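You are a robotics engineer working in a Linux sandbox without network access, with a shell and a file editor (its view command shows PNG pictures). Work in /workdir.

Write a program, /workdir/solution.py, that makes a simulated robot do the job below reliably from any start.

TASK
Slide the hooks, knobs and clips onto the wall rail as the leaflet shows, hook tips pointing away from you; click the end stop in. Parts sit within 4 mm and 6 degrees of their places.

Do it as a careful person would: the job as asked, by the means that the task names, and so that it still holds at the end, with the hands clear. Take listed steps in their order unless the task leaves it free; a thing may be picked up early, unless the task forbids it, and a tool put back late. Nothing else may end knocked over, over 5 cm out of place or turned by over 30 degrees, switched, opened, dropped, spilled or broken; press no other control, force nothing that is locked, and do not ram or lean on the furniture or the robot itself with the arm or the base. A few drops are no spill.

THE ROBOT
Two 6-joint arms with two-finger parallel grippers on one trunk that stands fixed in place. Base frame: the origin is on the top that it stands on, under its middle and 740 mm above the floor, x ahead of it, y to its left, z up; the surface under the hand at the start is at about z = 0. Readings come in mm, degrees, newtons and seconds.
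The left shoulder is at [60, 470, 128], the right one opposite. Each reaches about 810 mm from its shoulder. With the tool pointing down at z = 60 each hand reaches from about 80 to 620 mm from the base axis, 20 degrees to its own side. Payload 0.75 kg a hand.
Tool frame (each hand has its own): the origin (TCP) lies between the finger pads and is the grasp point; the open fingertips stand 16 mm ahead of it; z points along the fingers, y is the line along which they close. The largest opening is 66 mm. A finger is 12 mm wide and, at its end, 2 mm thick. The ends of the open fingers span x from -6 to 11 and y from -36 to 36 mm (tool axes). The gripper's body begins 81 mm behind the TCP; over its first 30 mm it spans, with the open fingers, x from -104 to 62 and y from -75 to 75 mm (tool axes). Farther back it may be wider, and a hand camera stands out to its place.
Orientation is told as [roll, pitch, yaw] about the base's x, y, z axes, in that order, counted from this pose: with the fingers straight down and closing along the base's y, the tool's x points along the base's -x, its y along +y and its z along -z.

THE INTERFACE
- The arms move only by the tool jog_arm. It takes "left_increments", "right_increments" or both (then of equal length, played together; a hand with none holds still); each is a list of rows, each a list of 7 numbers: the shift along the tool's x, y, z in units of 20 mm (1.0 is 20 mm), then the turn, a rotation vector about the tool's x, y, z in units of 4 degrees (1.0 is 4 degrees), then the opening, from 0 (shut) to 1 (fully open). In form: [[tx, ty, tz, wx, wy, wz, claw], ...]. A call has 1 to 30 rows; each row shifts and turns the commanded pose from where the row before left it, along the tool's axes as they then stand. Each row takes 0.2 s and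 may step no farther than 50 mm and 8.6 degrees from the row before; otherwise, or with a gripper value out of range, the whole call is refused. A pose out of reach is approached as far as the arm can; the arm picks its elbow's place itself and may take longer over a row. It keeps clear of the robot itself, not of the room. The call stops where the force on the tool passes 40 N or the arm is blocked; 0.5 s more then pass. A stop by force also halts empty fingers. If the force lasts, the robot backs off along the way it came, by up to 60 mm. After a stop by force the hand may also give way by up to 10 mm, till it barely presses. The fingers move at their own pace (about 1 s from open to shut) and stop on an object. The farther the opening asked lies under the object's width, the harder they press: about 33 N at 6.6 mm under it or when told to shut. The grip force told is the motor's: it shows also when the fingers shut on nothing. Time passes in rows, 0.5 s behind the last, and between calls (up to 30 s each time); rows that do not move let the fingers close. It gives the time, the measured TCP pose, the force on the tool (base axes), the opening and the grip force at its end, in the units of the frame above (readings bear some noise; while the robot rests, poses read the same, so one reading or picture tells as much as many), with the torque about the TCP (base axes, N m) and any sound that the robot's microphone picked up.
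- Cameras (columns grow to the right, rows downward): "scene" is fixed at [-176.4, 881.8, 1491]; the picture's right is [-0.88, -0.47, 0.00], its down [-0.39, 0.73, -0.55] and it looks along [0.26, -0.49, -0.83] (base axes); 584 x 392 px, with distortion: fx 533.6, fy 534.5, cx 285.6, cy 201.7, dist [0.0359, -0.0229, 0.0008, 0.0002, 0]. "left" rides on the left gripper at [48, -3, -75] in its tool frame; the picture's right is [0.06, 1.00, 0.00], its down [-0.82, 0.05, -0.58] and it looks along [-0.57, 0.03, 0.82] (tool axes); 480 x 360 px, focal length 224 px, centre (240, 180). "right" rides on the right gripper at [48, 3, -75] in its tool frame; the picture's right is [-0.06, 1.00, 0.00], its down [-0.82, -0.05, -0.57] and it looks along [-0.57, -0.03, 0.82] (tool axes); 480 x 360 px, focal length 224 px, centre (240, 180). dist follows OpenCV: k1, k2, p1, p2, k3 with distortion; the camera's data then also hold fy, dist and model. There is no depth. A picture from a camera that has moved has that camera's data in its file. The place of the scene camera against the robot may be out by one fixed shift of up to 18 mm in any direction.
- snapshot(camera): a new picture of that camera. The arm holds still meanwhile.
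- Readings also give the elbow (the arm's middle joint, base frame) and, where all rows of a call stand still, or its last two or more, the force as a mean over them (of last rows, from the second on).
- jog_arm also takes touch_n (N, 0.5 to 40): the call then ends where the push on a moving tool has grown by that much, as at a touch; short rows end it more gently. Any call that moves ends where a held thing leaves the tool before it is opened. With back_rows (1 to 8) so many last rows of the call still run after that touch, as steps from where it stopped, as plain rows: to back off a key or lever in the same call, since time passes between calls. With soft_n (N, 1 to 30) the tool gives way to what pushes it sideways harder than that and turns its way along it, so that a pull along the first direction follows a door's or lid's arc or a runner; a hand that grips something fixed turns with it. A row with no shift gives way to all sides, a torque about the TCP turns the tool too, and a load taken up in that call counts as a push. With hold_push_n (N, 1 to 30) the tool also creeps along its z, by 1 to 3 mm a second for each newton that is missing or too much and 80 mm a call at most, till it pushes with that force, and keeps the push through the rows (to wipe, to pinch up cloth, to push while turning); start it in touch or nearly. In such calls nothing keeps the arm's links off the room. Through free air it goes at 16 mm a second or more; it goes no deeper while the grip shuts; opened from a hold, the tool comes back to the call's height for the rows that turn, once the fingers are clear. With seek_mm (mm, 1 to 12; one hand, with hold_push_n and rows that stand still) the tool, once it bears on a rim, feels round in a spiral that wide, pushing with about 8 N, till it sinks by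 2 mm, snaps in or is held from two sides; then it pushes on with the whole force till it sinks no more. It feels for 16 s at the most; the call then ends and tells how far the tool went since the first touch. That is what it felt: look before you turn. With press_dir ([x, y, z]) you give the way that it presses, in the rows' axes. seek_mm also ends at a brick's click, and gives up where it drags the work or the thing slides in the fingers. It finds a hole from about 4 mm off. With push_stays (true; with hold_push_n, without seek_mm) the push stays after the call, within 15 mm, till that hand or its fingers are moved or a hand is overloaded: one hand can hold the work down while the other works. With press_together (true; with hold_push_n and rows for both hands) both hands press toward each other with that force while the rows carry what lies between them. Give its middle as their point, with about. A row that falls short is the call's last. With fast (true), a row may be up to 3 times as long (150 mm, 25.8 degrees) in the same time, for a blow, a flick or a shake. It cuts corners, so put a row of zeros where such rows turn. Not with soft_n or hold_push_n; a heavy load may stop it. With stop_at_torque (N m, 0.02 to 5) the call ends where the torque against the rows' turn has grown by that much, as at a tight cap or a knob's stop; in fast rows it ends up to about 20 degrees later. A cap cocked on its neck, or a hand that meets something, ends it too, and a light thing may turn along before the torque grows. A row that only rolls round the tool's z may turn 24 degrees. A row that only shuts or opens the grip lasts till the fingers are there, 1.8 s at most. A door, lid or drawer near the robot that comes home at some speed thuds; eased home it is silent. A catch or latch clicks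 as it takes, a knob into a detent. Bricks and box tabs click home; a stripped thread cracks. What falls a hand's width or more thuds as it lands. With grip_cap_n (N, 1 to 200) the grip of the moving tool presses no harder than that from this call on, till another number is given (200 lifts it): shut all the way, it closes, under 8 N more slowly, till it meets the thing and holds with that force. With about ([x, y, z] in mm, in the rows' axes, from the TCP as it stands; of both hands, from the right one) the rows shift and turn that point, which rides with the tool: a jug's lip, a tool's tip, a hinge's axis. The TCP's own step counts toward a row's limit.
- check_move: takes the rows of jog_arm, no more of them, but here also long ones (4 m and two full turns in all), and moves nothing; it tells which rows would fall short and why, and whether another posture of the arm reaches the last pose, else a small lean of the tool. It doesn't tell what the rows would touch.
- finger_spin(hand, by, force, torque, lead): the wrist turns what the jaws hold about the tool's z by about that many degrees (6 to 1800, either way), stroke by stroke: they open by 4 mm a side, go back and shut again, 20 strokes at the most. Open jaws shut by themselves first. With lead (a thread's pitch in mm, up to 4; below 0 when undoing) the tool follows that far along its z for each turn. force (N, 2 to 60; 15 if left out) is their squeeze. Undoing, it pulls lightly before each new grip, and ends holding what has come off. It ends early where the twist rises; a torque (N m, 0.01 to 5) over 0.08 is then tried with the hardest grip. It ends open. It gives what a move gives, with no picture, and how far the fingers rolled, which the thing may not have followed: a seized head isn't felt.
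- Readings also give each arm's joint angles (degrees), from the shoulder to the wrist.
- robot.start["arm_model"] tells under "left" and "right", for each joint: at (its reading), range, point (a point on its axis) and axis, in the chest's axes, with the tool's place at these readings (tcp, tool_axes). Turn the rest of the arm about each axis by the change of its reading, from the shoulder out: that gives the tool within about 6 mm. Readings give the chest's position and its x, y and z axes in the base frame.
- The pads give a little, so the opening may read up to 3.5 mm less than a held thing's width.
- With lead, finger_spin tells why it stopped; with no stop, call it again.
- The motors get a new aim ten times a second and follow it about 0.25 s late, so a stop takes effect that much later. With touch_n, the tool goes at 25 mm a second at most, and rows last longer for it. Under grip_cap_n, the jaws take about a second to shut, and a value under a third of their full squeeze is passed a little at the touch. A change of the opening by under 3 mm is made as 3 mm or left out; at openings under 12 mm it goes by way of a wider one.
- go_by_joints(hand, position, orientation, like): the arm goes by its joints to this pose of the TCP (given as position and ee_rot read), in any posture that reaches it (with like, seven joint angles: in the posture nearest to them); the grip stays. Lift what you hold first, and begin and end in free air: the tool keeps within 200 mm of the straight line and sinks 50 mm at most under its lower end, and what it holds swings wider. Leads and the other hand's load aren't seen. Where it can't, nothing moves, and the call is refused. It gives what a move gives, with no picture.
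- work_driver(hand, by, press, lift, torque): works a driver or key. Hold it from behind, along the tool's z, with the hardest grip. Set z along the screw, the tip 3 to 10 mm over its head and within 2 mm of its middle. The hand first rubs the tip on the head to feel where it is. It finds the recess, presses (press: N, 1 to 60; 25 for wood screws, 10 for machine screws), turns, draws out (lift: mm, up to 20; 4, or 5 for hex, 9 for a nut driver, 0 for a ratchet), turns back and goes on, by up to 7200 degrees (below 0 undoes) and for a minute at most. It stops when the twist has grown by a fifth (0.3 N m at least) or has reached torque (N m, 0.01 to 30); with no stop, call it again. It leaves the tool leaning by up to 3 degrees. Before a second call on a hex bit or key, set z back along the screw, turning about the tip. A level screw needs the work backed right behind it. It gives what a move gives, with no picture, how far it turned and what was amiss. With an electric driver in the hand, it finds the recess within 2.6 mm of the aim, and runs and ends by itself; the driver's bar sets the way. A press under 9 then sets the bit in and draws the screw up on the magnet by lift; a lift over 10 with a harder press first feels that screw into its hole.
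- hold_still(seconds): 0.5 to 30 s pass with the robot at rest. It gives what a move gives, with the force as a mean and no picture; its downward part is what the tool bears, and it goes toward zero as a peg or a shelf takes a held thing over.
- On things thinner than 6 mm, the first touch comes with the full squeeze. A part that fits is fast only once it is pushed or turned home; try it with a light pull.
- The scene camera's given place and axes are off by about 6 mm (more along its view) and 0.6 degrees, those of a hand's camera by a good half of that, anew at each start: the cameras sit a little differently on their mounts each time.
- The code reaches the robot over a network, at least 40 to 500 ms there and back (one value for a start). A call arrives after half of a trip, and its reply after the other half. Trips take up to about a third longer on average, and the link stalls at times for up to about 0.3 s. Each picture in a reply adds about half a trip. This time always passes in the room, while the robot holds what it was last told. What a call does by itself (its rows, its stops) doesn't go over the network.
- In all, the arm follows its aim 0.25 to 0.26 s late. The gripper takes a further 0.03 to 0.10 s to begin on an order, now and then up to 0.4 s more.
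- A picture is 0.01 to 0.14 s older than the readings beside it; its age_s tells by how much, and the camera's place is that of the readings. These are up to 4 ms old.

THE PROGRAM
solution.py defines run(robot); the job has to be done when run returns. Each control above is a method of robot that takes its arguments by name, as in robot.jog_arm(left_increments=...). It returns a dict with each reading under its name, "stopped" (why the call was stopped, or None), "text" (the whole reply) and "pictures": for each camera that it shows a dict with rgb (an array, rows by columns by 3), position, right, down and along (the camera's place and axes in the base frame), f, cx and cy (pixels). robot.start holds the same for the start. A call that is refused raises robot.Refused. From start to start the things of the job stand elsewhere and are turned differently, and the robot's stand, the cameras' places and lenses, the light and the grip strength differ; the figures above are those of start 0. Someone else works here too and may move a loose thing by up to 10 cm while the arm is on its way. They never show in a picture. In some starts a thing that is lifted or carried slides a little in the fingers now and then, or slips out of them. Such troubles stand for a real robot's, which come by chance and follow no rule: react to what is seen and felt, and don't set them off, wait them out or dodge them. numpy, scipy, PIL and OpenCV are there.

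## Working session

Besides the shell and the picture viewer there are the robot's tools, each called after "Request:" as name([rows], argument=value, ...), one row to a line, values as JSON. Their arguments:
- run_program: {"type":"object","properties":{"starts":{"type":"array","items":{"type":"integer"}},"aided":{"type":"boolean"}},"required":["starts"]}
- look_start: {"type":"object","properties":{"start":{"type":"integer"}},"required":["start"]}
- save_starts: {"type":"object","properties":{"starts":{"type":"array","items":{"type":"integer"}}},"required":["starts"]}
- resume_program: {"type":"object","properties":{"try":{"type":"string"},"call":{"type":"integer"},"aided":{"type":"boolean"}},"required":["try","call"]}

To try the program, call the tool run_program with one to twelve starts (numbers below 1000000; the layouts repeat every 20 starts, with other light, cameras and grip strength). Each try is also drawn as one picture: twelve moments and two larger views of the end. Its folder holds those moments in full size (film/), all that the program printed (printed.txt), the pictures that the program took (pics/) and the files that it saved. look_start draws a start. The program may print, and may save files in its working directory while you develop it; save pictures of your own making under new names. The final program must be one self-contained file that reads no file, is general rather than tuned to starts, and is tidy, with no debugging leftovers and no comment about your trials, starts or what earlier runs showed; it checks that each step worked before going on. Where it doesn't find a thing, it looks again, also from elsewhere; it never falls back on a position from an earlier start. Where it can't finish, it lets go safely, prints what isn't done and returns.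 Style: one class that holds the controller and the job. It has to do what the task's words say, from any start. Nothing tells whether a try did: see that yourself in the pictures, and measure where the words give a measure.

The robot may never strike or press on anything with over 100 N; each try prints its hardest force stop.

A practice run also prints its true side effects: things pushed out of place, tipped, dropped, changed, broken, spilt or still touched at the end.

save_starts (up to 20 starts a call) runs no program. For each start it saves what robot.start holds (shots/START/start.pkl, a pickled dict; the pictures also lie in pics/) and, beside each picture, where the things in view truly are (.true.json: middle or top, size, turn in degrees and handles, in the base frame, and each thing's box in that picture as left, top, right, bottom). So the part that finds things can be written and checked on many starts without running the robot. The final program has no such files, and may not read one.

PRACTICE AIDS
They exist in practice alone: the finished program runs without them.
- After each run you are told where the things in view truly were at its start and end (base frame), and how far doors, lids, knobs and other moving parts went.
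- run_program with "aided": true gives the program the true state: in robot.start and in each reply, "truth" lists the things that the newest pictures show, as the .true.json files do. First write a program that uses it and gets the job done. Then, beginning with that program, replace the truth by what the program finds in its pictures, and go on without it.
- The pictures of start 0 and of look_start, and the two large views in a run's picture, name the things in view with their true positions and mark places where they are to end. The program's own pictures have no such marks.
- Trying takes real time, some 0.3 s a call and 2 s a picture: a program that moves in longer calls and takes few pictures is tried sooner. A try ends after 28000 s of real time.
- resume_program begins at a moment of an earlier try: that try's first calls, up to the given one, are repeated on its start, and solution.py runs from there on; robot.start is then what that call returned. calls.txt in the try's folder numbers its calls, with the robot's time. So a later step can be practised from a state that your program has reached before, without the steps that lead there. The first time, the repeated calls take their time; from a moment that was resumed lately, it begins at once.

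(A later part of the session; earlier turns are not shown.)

```bash
cd /workdir; ls; ls dev runs; wc -l dev/job.py dev/dbg.py; sed -n 1,420p dev/job.py
```

```text
dev
m0.png
m1.png
pics
runs
shots
solution.py
start0
z.png
z1.png
dev:
__pycache__
an1.py
an2.py
an3.py
an4.py
an5.py
an6.py
b1.pk
bundle1.py
colstat.py
dbg.py
ed.py
ekf1.py
ex.py
finger.pk
fitfinger.py
fitparts.py
geo.py
job.py
job_v1.py
kin.py
masks.py
mk.sh
shapes.py
show.py
slips.py
sum.sh
t1.py
t2.py
vis.py
zoom.py

runs:
002_start0
003_start0
004_start0
005_start0
005_start3
007_start0
008_start0
009_start0
009_start2
009_start7
010_start0
011_start0
012_start0
013_start0
014_start0
015_start0
016_start1
016_start2
016_start25
016_start4
016_start5
016_start7
017_start0
017_start3
017_start4
017_start5
017_start6
017_start7
 1100 dev/job.py
   89 dev/dbg.py
 1189 total
"""Slides the hooks, knobs and clips onto the wall rail and clicks the end stop in.

Lengths are in mm and angles in degrees. Poses are 4 x 4 matrices in the jig's frame: the
origin lies on the board under the rail's open end, y runs along the rail, x away from the robot.
Every hand picture is matched with outline models of the jig, the fingers and the parts. That
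places the parts and calibrates the arm, whose own readings are several degrees out.
"""
import re
from collections import Counter
from copy import copy
from types import SimpleNamespace

import cv2
import numpy as np
from numpy.linalg import inv, norm
from scipy.linalg import block_diag
from scipy.sparse.csgraph import dijkstra
from scipy.spatial.transform import Rotation

# The product: the leaflet's order from the closed end, and the measures of rail and parts.
ORDER = ("clip", "hook", "knob", "hook", "clip", "hook", "knob", "hook")
WIDTH = {"clip": 30, "hook": 30, "knob": 30, "stop": 40}
LENGTH = {"clip": 44, "hook": 32, "knob": 32, "stop": 48}
PLATE_TOP, HOLE_Y, TRACK_START, TRACK_END = 4.0, 26.0, 51.0, 333.0
BLOCK_START, BLOCK_TOP = 147.8, 7.0                     # the jig's blocks beside the rail
BOARD_LOW, BOARD_HIGH, BOARD_THICKNESS = np.array([-155, -200]), np.array([155, 540]), 21.0

# The hands.
JOINTS = [0, 1, 3, 4, 5, 6]                             # the readings hold one dummy joint
FRICTION = np.array([.15, 1.05, .5, .14, .3, .18])      # how far each joint trails its aim
FULL_OPENING = 66.0
FINGERTIP = np.array([2.6, 0, 16])                      # between the fingers' ends, in tool axes
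TILTS = {"right": (10, 18, 26), "left": (0, -10, -20)}  # leaning the hand lengthens its reach
CONTACT_FORCE, PRESS_LIMIT = 9.0, 32.0                  # newtons
GRIP_HEIGHT, HIGHEST_GRIP = 5.0, 9.0                    # of the fingertips over a part's underside
CARRY_HEIGHT, CLEAR_HEIGHT = 20.0, 76.0

# What the calibration may be out by: the jig's place, the joints, what they leave unexplained, a camera's mount.
JIG_DOUBT = np.array([30, 30, 8, .1, .1, 8])
JIG_CREEP = np.array([.4, .8, 0, 0, 0, .06])
JOINT_DOUBT = np.array([1.5, 1, 1, 3, 2, 5])
WOBBLE_DOUBT = np.array([1.2, 1.2, 1.2, .3, .3, .3])
MOUNT_DOUBT = np.array([2.5, 2.5, 4.5, .25, .25, .25])
NEAR_PLANE = 15.0


def pose(position=(0, 0, 0), turn=(0, 0, 0)):
    """The pose with this position and rotation vector."""
    result = np.eye(4)
    result[:3, :3] = cv2.Rodrigues(np.radians(np.array(turn, float)))[0]
    result[:3, 3] = position
    return result


def from_step(step):
    return pose(step[:3], step[3:])


def to_step(frame):
    return np.r_[frame[:3, 3], Rotation.from_matrix(frame[:3, :3]).as_rotvec(degrees=True)]


def from_axes(axes, position):
    return pose(position, Rotation.from_matrix(np.array(axes).T).as_rotvec(degrees=True))


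def transform(frame, points):
    return np.asarray(points, float) @ frame[:3, :3].T + frame[:3, 3]


def twists(frame):
    """Columns: the twists that unit steps along and about the frame's axes make in its parent."""
    axes = frame[:3, :3]
    return np.block([[axes, np.cross(frame[:3, 3], axes.T).T], [np.zeros((3, 3)), axes]]) \
        * np.r_[1, 1, 1, np.radians([1, 1, 1])]


def heading(frame):
    return np.degrees(np.arctan2(frame[1, 0] - frame[0, 1], frame[0, 0] + frame[1, 1]))


def level(frame, height):
    """The pose set upright at this height."""
    return pose((*frame[:2, 3], height), (0, 0, heading(frame)))


def hand_over(position, tilt=0):
    """Tool pose with the fingertips at this position, closing along x, the camera facing +y."""
    down = from_axes([(0, -1, 0), (-1, 0, 0), (0, 0, -1)], (0, 0, 0))
    return pose(position, (tilt, 0, 0)) @ down @ pose(-FINGERTIP)


def box(xs, ys, zs):
    return np.array([(x, y, z) for x in xs for y in ys for z in zs], float)


def ring(centre, radius, across=(1, 0, 0), corners=20):
    angles = np.linspace(0, 2 * np.pi, corners, endpoint=False)[:, None]
    return centre + radius * (np.cos(angles) * across + np.sin(angles) * (0, 1, 0))


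def chain(sections):
    return [np.vstack(pair) for pair in zip(sections, sections[1:])]


def slider_solids(kind):
    """A part as a union of convex solids; its origin is the middle of its underside."""
    ends = (-LENGTH[kind] / 2, LENGTH[kind] / 2)
    solids = [np.vstack([box((-15, 15), ends, (9, 11)), box((-13, 13), ends, (13,))]),
              box((-15, -4.8), ends, (0, 10)), box((4.8, 15), ends, (0, 10))]
    if kind == "knob":
        rings = [ring((0, 0, z), r) for z, r in ((13, 6.8), (33.7, 5.5), (37.3, 13), (41.4, 13), (42.7, 11.7))]
        return solids + [np.vstack(rings[:2]), np.vstack(rings[1:])]
    if kind == "hook":
        bends = np.radians(np.linspace(0, 104, 6))
        spine = [(5 - 12 * np.cos(a), 0, 36.3 + 12 * np.sin(a)) for a in bends]
        return solids + chain([ring(centre, 3.9, (np.cos(a), 0, -np.sin(a)), 12) for centre, a
                               in zip([(-7, 0, 13), *spine, (19.2, 0, 45)], [0, *bends, bends[-1]])])
    bends = np.radians(np.linspace(-90, 56, 6))
    jaw = [[(r * np.cos(a), 30.6 + r * np.sin(a)) for r in (14.65, 17.15)] for a in bends[:-1]]
    jaw += [[(7.7, 43.8), (10.2, 43.8)], [(12.6, 54.2), (14.6, 52.8)]]
    jaw = chain([np.array([(x, y, z) for x in (-9.8, 9.8) for y, z in section]) for section in jaw])
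    return solids + jaw + [solid * (1, -1, 1) for solid in jaw]


def finger_solids(opening, length):
    """The fingers' last stretch as two wedges, in tool axes."""
    wedge = np.vstack([box((-2.35 - .356 * up, 7.5 + .208 * up), (.1 + .098 * up, 1.9 + .425 * up), (16 - up,))
                       for up in (0, length)]) + (0, opening / 2, 0)
    return [wedge, wedge * (1, -1, 1)]


# Each kind's outlines: solids, the colour inside, the colours outside (none: any other).
OUTLINES = {
    "hook": [(slider_solids("hook"), "red", ())],
    "knob": [(slider_solids("knob"), "yellow", ())],
    "clip": [(slider_solids("clip"), "blue", ())],
    "stop": [([np.vstack([box((-19.6, 19.6), (-22.4, 22.4), (17.4,)), box((-18.4, 18.4), (-23.6, 23.6), (17.4,)),
                          box((-18.4, 18.4), (-22.4, 22.4), (18.5,))])], "charcoal", ())],
    "rail": [([box((-17, 17), (0, 340), (0, 4.2)), box((-17, 17), (332.6, 340), (0, 18.8)),
               np.vstack([box((-10, 10), (61, 335), (9, 13)), box((-7, 7), (TRACK_START,), (10.5, 11.5))])],
              "white", ("wood", "brown")),
             ([ring((0, HOLE_Y, 4.2), 4)], "not white", ())],
    "jig": [([box(*zip(BOARD_LOW, BOARD_HIGH), (-BOARD_THICKNESS, 0))], "wood", ("green", "white")),
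            ([box((-11.9, 11.9), (-12, -1), (0, BLOCK_TOP)), box((-27, 27), (341, 354), (0, 11.5))]
             + [box(xs, ys, (0, BLOCK_TOP)) for xs in ((-29, -18), (18, 29))
                for ys in ((BLOCK_START, 191.3), (273.1, 316.8))],
             "brown", ("wood",))],
}


def classify(rgb):
    """Masks of the colours, judged against the board's wood so that light and cast drop out."""
    smooth = cv2.GaussianBlur(rgb, (0, 0), .7) + 3
    logs = np.log(np.dstack([smooth[..., 1:] / smooth[..., :2], smooth.sum(2)]))
    woody = (logs[..., 0] > -.5) & (logs[..., 0] < -.03) & (logs[..., 1] > -.8) & (logs[..., 1] < -.16) \
        & (smooth[..., 0] > 60)
    wood = np.median(logs[woody], 0) if woody.sum() > 3000 else (-.22, -.38, 6.1)
    u, v, light = np.moveaxis(logs - wood, 2, 0)
    grey = (u > .05) & (u < .33) & (v > .2) & (v < .53)
    red, white = (u - v < -.38) & (u < -.1), grey & (light > -.7)
    yellow = (v < -.2) & (u - v > .25) & ((light > -1.3) | (v < -.5))
    masks = {"red": red, "yellow": yellow, "blue": (v > .53) & (u > .1), "white": white, "not white": ~white,
             "charcoal": grey & (light < -.5), "dim": light < -.7, "brown": (u < -.08) & ~red & ~yellow,
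             "wood": (u > -.08) & (u < .25) & (abs(v) < .15) & (light > -1),
             "green": (u > .25) & (v < .35) & (light > -1.2)}
    return {name: mask.astype(np.float32) for name, mask in masks.items()}


def project(view, points):
    return view.focal * points[:, :2] / points[:, 2:] + view.centre


def silhouettes(view, solids, to_camera):
    """The convex polygon that each solid makes in the picture."""
    polygons = []
    for solid in solids:
        points = transform(to_camera, solid)
        ahead = points[:, 2] > NEAR_PLANE
        if not ahead.any():
            continue
        if not ahead.all():
            a, b = points[ahead][:, None], points[~ahead][None]
            cuts = a + (b - a) * (a[..., 2:] - NEAR_PLANE) / (a[..., 2:] - b[..., 2:])
            points = np.vstack([points[ahead], cuts.reshape(-1, 3)])
        pixels = project(view, points)
        hull = cv2.convexHull(pixels.astype(np.float32), returnPoints=False)[:, 0]
        after = np.r_[hull[1:], hull[0]]
        sides = pixels[after] - pixels[hull]
        lengths = norm(sides, axis=1) + 1e-9
        polygons.append(SimpleNamespace(pixels=pixels[hull], starts=points[hull], ends=points[after],
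                                        lengths=lengths, normals=sides[:, ::-1] * (1, -1) / lengths[:, None]))
    return polygons


def outline(view, polygons, spacing=3.5):
    """Points (camera frame) along the rim of the polygons' union, and the outward normals there."""
    points, normals = [np.zeros((0, 3))], [np.zeros((0, 2))]
    for polygon in polygons:
        corners = np.r_[0, np.cumsum(polygon.lengths)]
        marks = np.arange(spacing / 2, corners[-1], spacing)
        side = np.searchsorted(corners, marks, "right") - 1
        share = ((marks - corners[side]) / polygon.lengths[side])[:, None]
        a, b = polygon.starts[side], polygon.ends[side]
        points.append(a + (b - a) * share * a[:, 2:] / (share * a[:, 2:] + (1 - share) * b[:, 2:]))
        normals.append(polygon.normals[side])
    points, normals = np.vstack(points), np.vstack(normals)
    pixels, rim = project(view, points), points[:, 2] > NEAR_PLANE + 1
    for polygon in polygons:
        offsets = (polygon.pixels * polygon.normals).sum(1)
        for out, gap in ((.7, .4), (2.5, 1)):
            rim &= ((pixels + out * normals) @ polygon.normals.T - offsets).max(1) > gap
    return points[rim], normals[rim]


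def find_edges(view, inside, outside, pixels, normals, span):
    """How far along each normal the colour change lies, and whether there is one within the span."""
    def sample(image, offsets):
        at = (pixels[:, None] + offsets[..., None] * normals[:, None]).astype(np.float32)
        return cv2.remap(image, at[..., 0], at[..., 1], cv2.INTER_LINEAR, borderMode=cv2.BORDER_REPLICATE)

    steps = np.arange(-span - 2.5, span + 2.6, .5)
    inner = sample(view.masks[inside], steps[None])
    outer = sum(sample(view.masks[name], steps[None]) for name in outside) if outside else 1 - inner
    middle = np.arange(5, len(steps) - 5)
    score = np.minimum(sum(inner[:, middle - k] for k in range(1, 6)), sum(outer[:, middle + k] for k in range(1, 6)))
    best = np.argmax(score - np.abs(steps[middle]) / (span + 1), 1)
    offsets = steps[middle[best]]
    for _ in range(3):
        colours = sample(view.rgb, offsets[:, None] + np.arange(-2.5, 2.6, .5))
        colours = colours - colours[:, -2:].mean(1, keepdims=True)
        jump = colours[:, :2].mean(1)
        contrast = (jump ** 2).sum(1)
        offsets = offsets - 2.75 + .5 * np.clip(
            np.einsum("nkc,nc->nk", colours, jump) / (contrast[:, None] + 1e-6), 0, 1).sum(1)
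    return offsets, (score[np.arange(len(best)), best] > 3) & (contrast > 150)


def forward(arm, joints):
    """The tool's pose in the base frame as the arm reads it, and each joint's twist."""
    frame, columns = np.eye(4), []
    for axis, point, angle in zip(arm.axes, arm.points, joints - arm.zero):
        (a, b, c), (x, y, z) = frame[:3, :3] @ axis, transform(frame, point)
        columns.append((y * c - z * b, z * a - x * c, x * b - y * a, a, b, c))
        turn = pose(turn=axis * angle)
        turn[:3, 3] = point - turn[:3, :3] @ point
        frame = frame @ turn
    return frame @ arm.tool, np.radians(columns).T


def inverse(arm, goal, joints):
    """The joint angles, sought from these, that bring the tool to the goal, and what is left over."""
    weights = np.array([1, 1, 1, 3, 3, 3.])
    for _ in range(50):
        frame, columns = forward(arm, joints)
        error = weights * to_step(inv(frame) @ goal)
        if norm(error) < .01:
            break
        slopes = weights[:, None] * np.linalg.solve(twists(frame), columns)
        change = np.linalg.solve(slopes.T @ slopes + .01 * np.eye(6), slopes.T @ error)
        joints = np.clip(joints + change * min(1, 20 / np.abs(change).max()), *arm.limits.T)
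    return joints, norm(error)


def new_thing(kind, frame, doubt, holder=None):
    """Something that is tracked in the pictures; a held thing's pose is in its holder's tool axes."""
    return SimpleNamespace(kind=kind, pose=frame, spread=np.diag(np.square(doubt, dtype=float)), holder=holder,
                           outlines=OUTLINES.get(kind), threaded=False, depth=np.inf, shown=0., tried=0, match=0.)


class RailJob:
    """The controller of both arms and the job that they do."""

    def __init__(self, robot):
        self.robot = robot
        self.reading = robot.start
        self.left, self.right = self.new_arm("left", 6), self.new_arm("right", 24)
        self.first_jig = pose((0, 0, BOARD_THICKNESS))
        self.state = np.zeros(42)
        self.spread = np.diag(np.r_[JIG_DOUBT, np.tile(np.r_[JOINT_DOUBT, WOBBLE_DOUBT, MOUNT_DOUBT], 2)] ** 2)
        self.jig = new_thing("jig", np.eye(4), np.full(6, .001))
        self.rail = new_thing("rail", np.eye(4), (.5, .5, .01, .01, .01, .1))
        self.parts = []
        self.mounted = []
        self.heard_click = False
        self.jig_found = False

    def new_arm(self, name, column):
        start = self.robot.start
        model = start["arm_model"][name]
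        chest = from_axes(start["chest axes"], start["chest position"])
        axes = np.array(model["axis"])[JOINTS] @ chest[:3, :3].T
        arm = SimpleNamespace(
            name=name, zero=np.array(model["at"])[JOINTS], limits=np.array(model["range"])[JOINTS],
            axes=axes / norm(axes, axis=1)[:, None], points=transform(chest, model["point"])[JOINTS],
            tool=chest @ from_axes(model["tool_axes"], model["tcp"]),
            joints=np.array(start[name + "_joint angles"])[JOINTS],
            offsets=slice(column, column + 6), wobble=slice(column + 6, column + 12),
            mount=slice(column + 12, column + 18), command=self.read_pose(name),
            friction=FRICTION, lag=np.zeros(6), usual_lag=np.zeros(6), way=np.zeros(6),
            opening=FULL_OPENING, camera=None, held=None, aloft=False, strained=0)
        arm.joints = arm.last_seen = arm.aim = inverse(arm, arm.command, arm.joints)[0]
        return arm

    def read_pose(self, name):
        turn = Rotation.from_euler("xyz", self.reading[name + "_ee_rot"], degrees=True)
        return pose(self.reading[name + "_position"], turn.as_rotvec(degrees=True)) @ np.diag([-1, 1, -1, 1])

    # ---- The calibrated model -------------------------------------------------------------------

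    def jig_in_base(self):
        return self.first_jig @ from_step(self.state[:6])

    def hand(self, arm):
        """Where the tool truly is."""
        return inv(self.jig_in_base()) @ forward(arm, arm.joints + self.state[arm.offsets])[0] \
            @ from_step(self.state[arm.wobble])

    def camera_mount(self, arm):
        return arm.camera @ from_step(self.state[arm.mount])

    def place_of(self, thing):
        return self.hand(thing.holder) @ thing.pose if thing.holder else thing.pose

    def on_rail(self, thing):
        """The thing's shift and turn in the rail's axes."""
        return to_step(inv(self.rail.pose) @ self.place_of(thing))

    def posture(self, arm, goal):
        """The joint readings at which the tool is truly at the goal; None if that is out of reach."""
        goal = self.jig_in_base() @ goal @ inv(from_step(self.state[arm.wobble]))
        for roll in (arm.joints[5], 0):
            joints, error = inverse(arm, goal, np.r_[arm.joints[:5], roll])
            joints = joints - self.state[arm.offsets]
            if error < .1 and joints[2] > 22 and (abs(joints - arm.limits.T) > 4).all():
                return joints
        return None

    # ---- Seeing ---------------------------------------------------------------------------------

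    def take_picture(self, arm):
        """A new view; what the calibration knew about the last posture fades with the distance from it."""
        if arm.camera is None:
            self.reading = self.robot.hold_still(seconds=2)
        picture = self.robot.snapshot(camera=arm.name)["pictures"][arm.name]
        camera = from_axes([picture[k] for k in ("right", "down", "along")], picture["position"])
        if arm.camera is None:
            arm.camera = inv(self.read_pose(arm.name)) @ camera
        arm.joints = inverse(arm, camera @ inv(arm.camera), arm.joints)[0]
        keep = np.ones(len(self.state))
        keep[arm.wobble] = kept = 0 if arm.strained else .9 * np.exp(-norm(arm.joints - arm.last_seen) / 40)
        self.state, self.spread = self.state * keep, self.spread * keep * keep[:, None]
        self.spread[arm.wobble, arm.wobble] += np.diag(WOBBLE_DOUBT ** 2 * (4 if arm.strained else 1 - kept ** 2))
        self.spread[:6, :6] += np.diag(JIG_CREEP ** 2) * (1 if arm.strained else .02)
        arm.last_seen, arm.strained = arm.joints, max(arm.strained - 1, 0)
        rgb = picture["rgb"].astype(np.float32)
        fingers = new_thing("fingers", np.eye(4), np.full(6, .001), arm)
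        fingers.outlines = [(finger_solids(self.reading[arm.name + "_opening"], 60), "dim", ())]
        return SimpleNamespace(arm=arm, rgb=rgb, masks=classify(rgb), fingers=fingers, focal=picture["f"],
                               centre=np.array([picture["cx"], picture["cy"]]) - .5)

    def to_camera(self, view, thing):
        return inv(self.hand(view.arm) @ self.camera_mount(view.arm)) @ self.place_of(thing)

    def draw_cover(self, view, parts):
        """Notes for each pixel how far away the nearest finger or part is."""
        opening = self.reading[view.arm.name + "_opening"]
        root = box((-30, 26), (opening / 2 + 8, opening / 2 + 50), (-60, -36))
        view.fingers.depth = 2
        layers = [(view.fingers, finger_solids(opening, 75) + [root, root * (1, -1, 1)])]
        for part in parts:
            between_fingers = part.holder is view.arm and part.kind != "stop"
            part.depth = 1 if between_fingers else norm(transform(self.to_camera(view, part), (0, 0, 15)))
            layers.append((part, part.outlines[0][0]))
        cover = np.full(view.rgb.shape[:2], np.inf, np.float32)
        for thing, solids in sorted(layers, key=lambda layer: -layer[0].depth):
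            for polygon in silhouettes(view, solids, self.to_camera(view, thing)):
                cv2.fillConvexPoly(cover, np.round(polygon.pixels).astype(np.int32), float(thing.depth))
        view.cover = cv2.erode(cover, np.ones((7, 7), np.uint8))

    def visible_outline(self, view, thing):
        """For each of the thing's outlines, the points that nothing hides, their normals and colours."""
        to_camera, pieces, total = self.to_camera(view, thing), [], 0
        size = np.array(view.cover.shape[::-1])
        for solids, inside, outside in thing.outlines:
            points, normals = outline(view, silhouettes(view, solids, to_camera), 8 if inside == "wood" else 3.5)
            pixels = np.round(project(view, points)).astype(int)
            shown = ((pixels > 3) & (pixels < size - 4)).all(1)
            shown[shown] = view.cover[pixels[shown, 1], pixels[shown, 0]] >= thing.depth - .5
            _, y, z = transform(inv(to_camera), points).T
            trusted = np.full(len(points), True)
            if thing is view.fingers:
                trusted = z > -16
            elif thing.threaded:
                trusted = (z > 12) | (y > 1 - LENGTH[thing.kind] / 2)   # the near face mirrors the rail
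            shown &= trusted
            total += trusted.sum()
            if shown.any():
                pieces.append((points[shown], normals[shown], inside, outside))
        thing.shown = sum(len(piece[0]) for piece in pieces) / max(total, 1)
        return pieces

    def calibration_twists(self, view, thing):
        """How the thing moves before the camera with each number of the calibration."""
        arm, mount = view.arm, self.camera_mount(view.arm)
        result = np.zeros((6, len(self.state)))
        result[:, arm.mount] = -twists(np.eye(4))
        if not thing.holder:
            jig_to_camera = inv(self.hand(arm) @ mount)
            base_to_camera = twists(jig_to_camera @ inv(self.jig_in_base())) @ inv(twists(np.eye(4)))
            result[:, :6] = twists(jig_to_camera)
            result[:, arm.offsets] = -base_to_camera @ forward(arm, arm.joints + self.state[arm.offsets])[1]
            result[:, arm.wobble] = -twists(inv(mount))
        return result

    def fit(self, view, things, calibrate=True, rounds=6):
        """Moves the things, and the calibration if asked, till their outlines lie on the picture's edges."""
        count = len(self.state)
        spread = block_diag(self.spread if calibrate else 1e-9 * np.eye(count), *[thing.spread for thing in things])
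        prior, moved, first_spans = inv(spread), np.zeros(len(spread)), {}
```

```bash
cd /workdir; sed -n 420,780p dev/job.py
```

```text
        prior, moved, first_spans = inv(spread), np.zeros(len(spread)), {}
        own = [slice(count + 6 * k, count + 6 * k + 6) for k in range(len(things))]
        for step in range(rounds):
            information, pull = prior.copy(), -prior @ moved
            for k, thing in enumerate(things):
                motion = np.zeros((6, len(spread)))
                motion[:, :count] = self.calibration_twists(view, thing)
                motion[:, own[k]] = twists(self.to_camera(view, thing))
                hits = thing.tried = 0
                for points, normals, inside, outside in self.visible_outline(view, thing):
                    slopes = view.focal * np.c_[normals, -(normals * points[:, :2]).sum(1) / points[:, 2]] / points[:, 2:]
                    slopes = np.c_[slopes, np.cross(points, slopes)] @ motion
                    if (k, inside) not in first_spans:
                        doubt = np.sqrt(np.mean(((slopes @ spread) * slopes).sum(1)))
                        first_spans[k, inside] = np.clip(3 * doubt, 5, 36)
                    span = 2 * (first_spans[k, inside] / 2) ** max(1 - step / (rounds - 2), 0)
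                    offsets, found = find_edges(view, inside, outside, project(view, points), normals, span)
                    scale = max(1, span / 3)
                    weights = .3 * found / (scale ** 2 + 2 * offsets ** 2)
                    information += slopes.T @ (slopes * weights[:, None])
                    pull += slopes.T @ (weights * offsets)
                    hits += (found & (abs(offsets) < 1.3)).sum()
                    thing.tried += len(points)
                thing.match = hits / max(thing.tried, 1)
            change = np.linalg.solve(information, pull)
            moved += change
            self.state = self.state + change[:count]
            for thing, columns in zip(things, own):
                thing.pose = thing.pose @ from_step(change[columns])
        spread = inv(information)
        if calibrate:
            self.spread = spread[:count, :count]
        for thing, columns in zip(things, own):
            thing.spread = spread[columns, columns]

    def look(self, arm):
        """Takes a picture, follows the known things in it, forgets those that are gone and finds new ones."""
        view = self.take_picture(arm)
        nearby = [part for part in self.parts if part.holder in (None, arm)
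                  and norm(self.to_camera(view, part)[:3, 3]) < 400]
        self.draw_cover(view, nearby)
        for part in self.parts:
            part.shown = part.match = 0
        for part in nearby:
            self.visible_outline(view, part)
        nearby = [part for part in nearby if part.shown > .3 or part.holder]
        for part in nearby:
            drift = (.3, 2, .3, .5, .3, .3) if part.threaded else (.3, 2, 2, 3, .5, .5) if part.holder \
                else (1, 1, .05, .05, .05, 1)
            part.spread = part.spread + np.diag(np.square(drift))
        self.rail.spread = self.rail.spread + np.diag(np.square((.7, .3, 0, 0, 0, .2))) * (1 if arm.strained else .05)
        self.fit(view, [self.jig, self.rail] + nearby + ([] if arm.held else [view.fingers]))
        if self.rail.tried > 60 and self.rail.match < .3 and not any(
                part.threaded and not part.holder and part.match > .6 for part in nearby):
            self.jig_found = False
            raise RuntimeError("the rail isn't where it was")
        for part in nearby:
            if not part.holder and not part.threaded:
                self.reconsider(view, part)
        self.discover(view)
        for part in self.parts:
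            self.pin(part)
        return view

    def reconsider(self, view, part):
        """Tries other turns for a loose part that fits badly, and forgets it if it is gone."""
        if part.match < .8 and part.shown > .8:
            other = self.best_pose(view, part.kind, part.pose[:3, 3], part.depth)
            if other.match > max(part.match + .1, .7):
                part.pose, part.spread, part.match = other.pose, other.spread, other.match
        if part.match < .5 and part.shown > .45:
            self.forget(part)

    def pin(self, part):
        """A part that has the track in its slot can only move along the rail."""
        if part.kind != "stop" and not part.holder and self.on_landing(part):
            part.threaded |= self.on_rail(part)[1] + LENGTH[part.kind] / 2 > TRACK_START + 5
        if part.threaded:
            place = self.rail_place(self.on_rail(part)[1])
            part.pose = inv(self.hand(part.holder)) @ place if part.holder else place

    def forget(self, part):
        self.parts = [other for other in self.parts if other is not part]

    def knows(self, part):
        return any(other is part for other in self.parts)

    def ground_point(self, view, pixel, height):
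        camera = self.hand(view.arm) @ self.camera_mount(view.arm)
        ray = camera[:3, :3] @ np.r_[(pixel - view.centre) / view.focal, 1]
        return camera[:3, 3] + ray * (height - camera[2, 3]) / min(ray[2], -1e-3)

    def discover(self, view):
        """Fits a part to each patch of a part's colour on the board that no known thing explains."""
        eye = (self.hand(view.arm) @ self.camera_mount(view.arm))[:3, 3]
        self.draw_cover(view, [part for part in self.parts if part.holder in (None, view.arm)])
        for kind in LENGTH:
            patches = (view.masks[OUTLINES[kind][0][1]] * np.isinf(view.cover)).astype(np.uint8)
            patches = cv2.morphologyEx(patches, cv2.MORPH_OPEN, np.ones((3, 3), np.uint8))
            _, _, stats, middles = cv2.connectedComponentsWithStats(patches)
            for area, middle in zip(stats[1:, cv2.CC_STAT_AREA], middles[1:]):
                spot = self.ground_point(view, middle, 18)
                distance = norm(spot - eye)
                if distance > 380 or not 350 < area * (distance / view.focal) ** 2 < 9000 \
                        or (spot[:2] < BOARD_LOW - 10).any() or (spot[:2] > BOARD_HIGH + 10).any():
                    continue
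                part = self.best_pose(view, kind, spot, distance)
                if part.match > .7 and part.shown > .6 \
                        and all(norm((self.place_of(other) - part.pose)[:2, 3]) > 25 for other in self.parts):
                    self.parts.append(part)

    def best_pose(self, view, kind, spot, distance):
        trials = []
        for turn in (0, 35, -35, 70, -70) + ((105, -105, 140, -140, 180) if kind == "hook" else ()):
            part = new_thing(kind, pose((*spot[:2], 0), (0, 0, turn)), (8, 8, .3, .3, .3, 20))
            if abs(spot[0]) < 25 and 0 < spot[1] < TRACK_END:
                part.pose[2, 3] = PLATE_TOP
            part.depth = distance
            self.fit(view, [part], calibrate=False, rounds=8)
            trials.append(part)
            if part.match > .85:
                break
        part = max(trials, key=lambda trial: trial.match - abs(heading(trial.pose)) / 2000)
        part.spread = part.spread + np.diag(np.square((2, 2, 0, 0, 0, 3)))
        return part

    def rail_guesses(self, view):
        """Poses of the jig in the base frame at which a plan of the rail's open end suits the picture."""
        cell, (rows, columns) = 2.5, np.mgrid[:320, :320]
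        to_camera = inv(forward(view.arm, view.arm.joints + self.state[view.arm.offsets])[0] @ self.camera_mount(view.arm))
        ground = np.c_[cell * columns.ravel(), cell * rows.ravel() - 450, np.full(rows.size, BOARD_THICKNESS + 6)]
        points = transform(to_camera, ground)
        pixels = project(view, np.c_[points[:, :2], np.maximum(points[:, 2], 1)]).reshape(320, 320, 2).astype(np.float32)
        white, wood = [cv2.remap(view.masks[name], pixels, None, cv2.INTER_LINEAR) for name in ("white", "wood")]
        guesses = []
        for turn in range(-45, 46, 5):
            x, y, _ = transform(pose(turn=(0, 0, -turn)), np.dstack(
                [*np.mgrid[-60:61, -60:61][::-1] * cell, np.zeros((121, 121))])).transpose(2, 0, 1)
            strip = (abs(x) < 17) & (y > 0) & (y < 140)
            around = (abs(x) < 45) & (y > -45) & (y < 140) & ~strip
            score = cv2.filter2D(white, -1, strip / strip.sum() - around / around.sum()) \
                + cv2.filter2D(wood, -1, around / around.sum() - strip / strip.sum())
            _, best, _, (column, row) = cv2.minMaxLoc(score)
            guesses.append((best, pose((cell * column, cell * row - 450, BOARD_THICKNESS), (0, 0, turn))))
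        return [guess for score, guess in sorted(guesses, key=lambda pair: -pair[0])[:3] if score > 1]

    def register(self, arm, find_jig):
        """An arm's first sight of the jig, tried from several guesses. Tells whether one of them fits."""
        view = self.take_picture(arm)
        before = (self.first_jig, self.state, self.spread)
        if find_jig:
            guesses = [(jig, 0, 0) for jig in self.rail_guesses(view)]
        else:
            guesses = [(self.first_jig, forearm, wrist) for wrist in (0, -6, 6) for forearm in (0, -3, 3)]
        for self.first_jig, forearm, wrist in guesses:
            self.state = self.state.copy()
            self.state[arm.offsets] += (0, 0, 0, forearm, 0, wrist)
            marks = [new_thing("rail", self.rail.pose, (.5, .5, .01, .01, .01, .1))] \
                + [copy(part) for part in self.parts if part.threaded]
            self.draw_cover(view, marks[1:])
            self.fit(view, [self.jig, view.fingers] + marks, rounds=12)
            tried, hits = np.sum([(mark.tried, mark.tried * mark.match) for mark in marks], 0)
            if tried > 90 and hits > .7 * tried and self.jig.match > .3 and view.fingers.match > .6:
                return True
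            self.first_jig, self.state, self.spread = before
        return False

    # ---- Moving ---------------------------------------------------------------------------------

    def send(self, arm, rows):
        for first in range(0, len(rows), 30):
            self.reading = self.robot.jog_arm(**{arm.name + "_increments": rows[first:first + 30]})
            self.heard_click |= bool(re.search("heard:.*(snap|click)", self.reading["text"]))
            arm.joints = inverse(arm, self.read_pose(arm.name), arm.joints)[0]
            if self.reading["stopped"] or "out of reach" in self.reading["text"]:
                arm.command, arm.aim, arm.way = self.read_pose(arm.name), arm.joints, np.zeros(6)
                raise RuntimeError(f"the {arm.name} arm was stopped: {self.reading['stopped'] or 'out of reach'}")

    def follow(self, arm, path, touching=False):
        """Leads the joints through these postures, aiming ahead of each joint by what friction holds back."""
        rows, previous, old_way = [], arm.joints, arm.way
        arm.lag = arm.usual_lag + (arm.lag - arm.usual_lag) * np.exp(-(norm(path[-1] - previous) / 30) ** 2)
        for joints in path:
            arm.way = np.where(abs(joints - previous) > .02, np.sign(joints - previous), arm.way)
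            previous, arm.aim = joints, joints + arm.lag + arm.friction * arm.way
            target = forward(arm, arm.aim)[0]
            whole = to_step(inv(arm.command) @ target)
            for remaining in range(int(max(norm(whole[:3]) / 45, norm(whole[3:]) / 8)) + 1, 0, -1):
                step = to_step(inv(arm.command) @ target) / remaining
                arm.command = arm.command @ from_step(step)
                rows.append([*(step / (20, 20, 20, 4, 4, 4)).tolist(), arm.opening / FULL_OPENING])
        self.send(arm, rows + 3 * [[0.] * 6 + [arm.opening / FULL_OPENING]])
        if touching or self.push(arm) > CONTACT_FORCE:
            arm.strained = 2
            return
        shortfall = np.clip((path[-1] - arm.joints) * arm.way, -1, 1)
        arm.friction = np.clip(arm.friction + .05 * shortfall * (arm.way * old_way < 0), FRICTION / 2, FRICTION * 2)
        arm.lag = arm.aim - arm.joints - arm.friction * arm.way
        arm.usual_lag = arm.usual_lag + .1 * (arm.lag - arm.usual_lag)

    def push(self, arm):
        """How hard the tool bears down."""
        return self.reading[arm.name + "_force"][2]

    def move(self, arm, goal, pace=35, touching=False):
        """Takes the tool to the goal in a straight line, at this many mm a row."""
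        end = self.posture(arm, goal)
        if end is None:
            raise RuntimeError(f"a place is out of the {arm.name} arm's reach")
        first, last = forward(arm, arm.joints)[0], forward(arm, end)[0]
        count = int(max(norm((last - first)[:3, 3]) / pace, abs(end - arm.joints).max() / 7)) + 1
        path = []
        for share in np.arange(1, count + 1) / count:
            joints = arm.joints + share * (end - arm.joints)
            frame = forward(arm, joints)[0]
            frame[:3, 3] = (first + share * (last - first))[:3, 3]
            path.append(inverse(arm, frame, joints)[0])
        self.follow(arm, path, touching)

    def tip_error(self, arm, goal):
        return transform(goal, FINGERTIP) - transform(self.hand(arm), FINGERTIP)

    def nudge(self, arm, goal, touching=False):
        """A small correction. The wrist moves in jerks, so the big joints make up for it where they can."""
        end = self.posture(arm, goal)
        if end is None:
            raise RuntimeError(f"a place is out of the {arm.name} arm's reach")
        change = end - arm.joints
        frame, columns = forward(arm, arm.joints)
        slopes = columns[:3] + np.cross(columns[3:].T, transform(frame, FINGERTIP)).T
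        wanted = slopes @ change
        change[3:] *= abs(change[3:]) > .7
        change[:3] = np.linalg.solve(slopes[:, :3], wanted - slopes[:, 3:] @ change[3:])
        least = np.where(change * arm.way < 0, (.5, 1.5, .8, 0, 0, 0), .25)
        change *= abs(change) * norm(slopes, axis=0) >= np.r_[least[:3], 0, 0, 0]
        self.follow(arm, [arm.joints + change], touching)

    def settle(self, arm, goal, within):
        """Corrects the hand till the fingertips are within these distances (x, y, z) of the goal."""
        for _ in range(8):
            error, turn = self.tip_error(arm, goal), norm(to_step(inv(goal) @ self.hand(arm))[3:])
            if ((abs(error) < within).all() and turn < 1.5) or (error[2] < 0 and self.push(arm) > CONTACT_FORCE):
                break
            self.nudge(arm, goal)

    def relax(self, arm):
        """Aims at where the arm is, so that it presses on nothing."""
        arm.way = np.zeros(6)
        self.follow(arm, [arm.joints], touching=True)

    def set_opening(self, arm, opening):
        arm.opening = opening
        self.send(arm, [[0.] * 6 + [opening / FULL_OPENING]])

    def tip_height(self, arm):
        return transform(self.hand(arm), FINGERTIP)[2]

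    def rise(self, arm):
        """Lifts the hand above everything on the board, drawing it in where its reach ends."""
        lift = CLEAR_HEIGHT - self.tip_height(arm)
        if lift > 8:
            inward = (transform(inv(self.jig_in_base()), arm.points[1]) - self.hand(arm)[:3, 3])[:2]
            goals = [pose((*(pull * inward / norm(inward)), lift)) @ self.hand(arm) for pull in (0, 10, 25, 50)]
            self.move(arm, min(goals, key=lambda goal: self.posture(arm, goal) is None), pace=15)

    def make_room(self, arm, goal):
        other = self.left if arm is self.right else self.right
        if norm((self.hand(other) - goal)[:2, 3]) < 330:
            self.park(other)

    def travel(self, arm, goal):
        """Moves above everything on the board."""
        self.make_room(arm, goal)
        self.rise(arm)
        self.move(arm, goal)

    def park(self, arm):
        self.rise(arm)
        side = 1 if arm is self.left else -1
        self.move(arm, inv(self.jig_in_base()) @ hand_over((340, side * 370, 220)))

    # ---- Handling -------------------------------------------------------------------------------

    def on_landing(self, part):
        """Whether the part stands on the rail's plate, lined up with the track."""
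        x, y, z, _, _, turn = self.on_rail(part)
        return abs(x) < 4 and 0 < y < TRACK_END and abs(z - PLATE_TOP) < 2.5 and abs((turn + 90) % 180 - 90) < 10

    def choose_grip(self, arm, part, places):
        """A tool pose in the part's axes that the arm reaches at the part and with it at all these places."""
        height = GRIP_HEIGHT + 2 * part.threaded
        for flip in (0, 180):
            for tilt in (0,) * (part.kind == "stop") + TILTS[arm.name]:
                grip = pose(turn=(0, 0, flip)) @ hand_over((0, tilt / 4, height), tilt)
                if all(self.posture(arm, pose((0, 0, lift)) @ place @ grip) is not None
                       for place in [part.pose] + places for lift in (0, CLEAR_HEIGHT)):
                    return grip
        return None

    def pick(self, arm, part, grip):
        """Comes down on the part, looking on the way, and grips it across its base."""
        arm.opening = min(WIDTH[part.kind] + 26, FULL_OPENING)
        self.travel(arm, pose((0, 0, CLEAR_HEIGHT)) @ part.pose @ grip)
        for height, within in ((CLEAR_HEIGHT, None), (55, (3, 3, 6)), (20, (2, 2, 4)), (5, (1.2, 2, 2))):
            if within:
                goal = pose((0, 0, height)) @ part.pose @ grip
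                self.move(arm, goal, pace=12)
                self.settle(arm, goal, within)
            self.look(arm)
            if not self.knows(part) or part.match < .4:
                raise RuntimeError(f"the {part.kind} isn't where it was")
        self.settle(arm, part.pose @ grip, (2, 3, 1.5))
        if (abs(self.tip_error(arm, part.pose @ grip)) > (4, 6, 3.5)).any():
            raise RuntimeError(f"the fingers don't get down beside the {part.kind}")
        part.pose, part.holder, arm.held = inv(self.hand(arm)) @ part.pose, arm, part
        self.set_opening(arm, 0)
        self.check_hold(arm)

    def feels_grip(self, arm):
        return abs(self.reading[arm.name + "_opening"] + 1 - WIDTH[arm.held.kind]) < 3

    def check_hold(self, arm):
        """Makes sure by feel and by sight that the part sits well in the fingers, and updates how it sits."""
        part = arm.held
        if not self.feels_grip(arm):
            raise RuntimeError(f"the {part.kind} isn't gripped across its base")
        self.look(arm)
        if not part.threaded and part.match < .58 and not self.find_in_hand(arm):
            raise RuntimeError(f"the {part.kind} isn't seen in the fingers")
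        if arm.aloft and transform(inv(part.pose), FINGERTIP)[2] > HIGHEST_GRIP + 4 * (part.kind == "stop"):
            raise RuntimeError(f"the {part.kind} has slid in the fingers")

    def find_in_hand(self, arm):
        """Searches for the held part all the way down the fingers. Tells whether it is seen."""
        view, part, trials = self.take_picture(arm), arm.held, []
        self.draw_cover(view, [part])
        for slip in (0, 6, 13, 20):
            trials.append(new_thing(part.kind, part.pose @ pose((0, 0, -slip)), (1.5, 4, 4, 10, 2, 2), arm))
            trials[-1].depth = part.depth
            self.fit(view, trials[-1:], calibrate=False, rounds=8)
        best = max(trials, key=lambda trial: trial.match)
        if best.match > .45:
            part.pose, part.spread, part.match = best.pose, best.spread, best.match
        return best.match > .45

    def release(self, arm):
        part = arm.held
        self.relax(arm)
        place = self.place_of(part)
        on_plate = abs(place[0, 3]) < 20 and 0 < place[1, 3] < TRACK_END and place[2, 3] > PLATE_TOP / 2
        part.pose = level(place, PLATE_TOP * on_plate)
        part.holder, part.spread = None, np.diag(np.square((2, 2, .3, .3, .3, 2)))
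        arm.held, arm.aloft = None, False
        self.set_opening(arm, min(WIDTH[part.kind] + 26, FULL_OPENING))

    def holding(self, arm, place):
        """The tool pose that puts the held part at this place."""
        return place @ inv(arm.held.pose)

    def low_route(self, part, goal):
        """The corners of the shortest way on which a low hand clears everything; None if there is none."""
```

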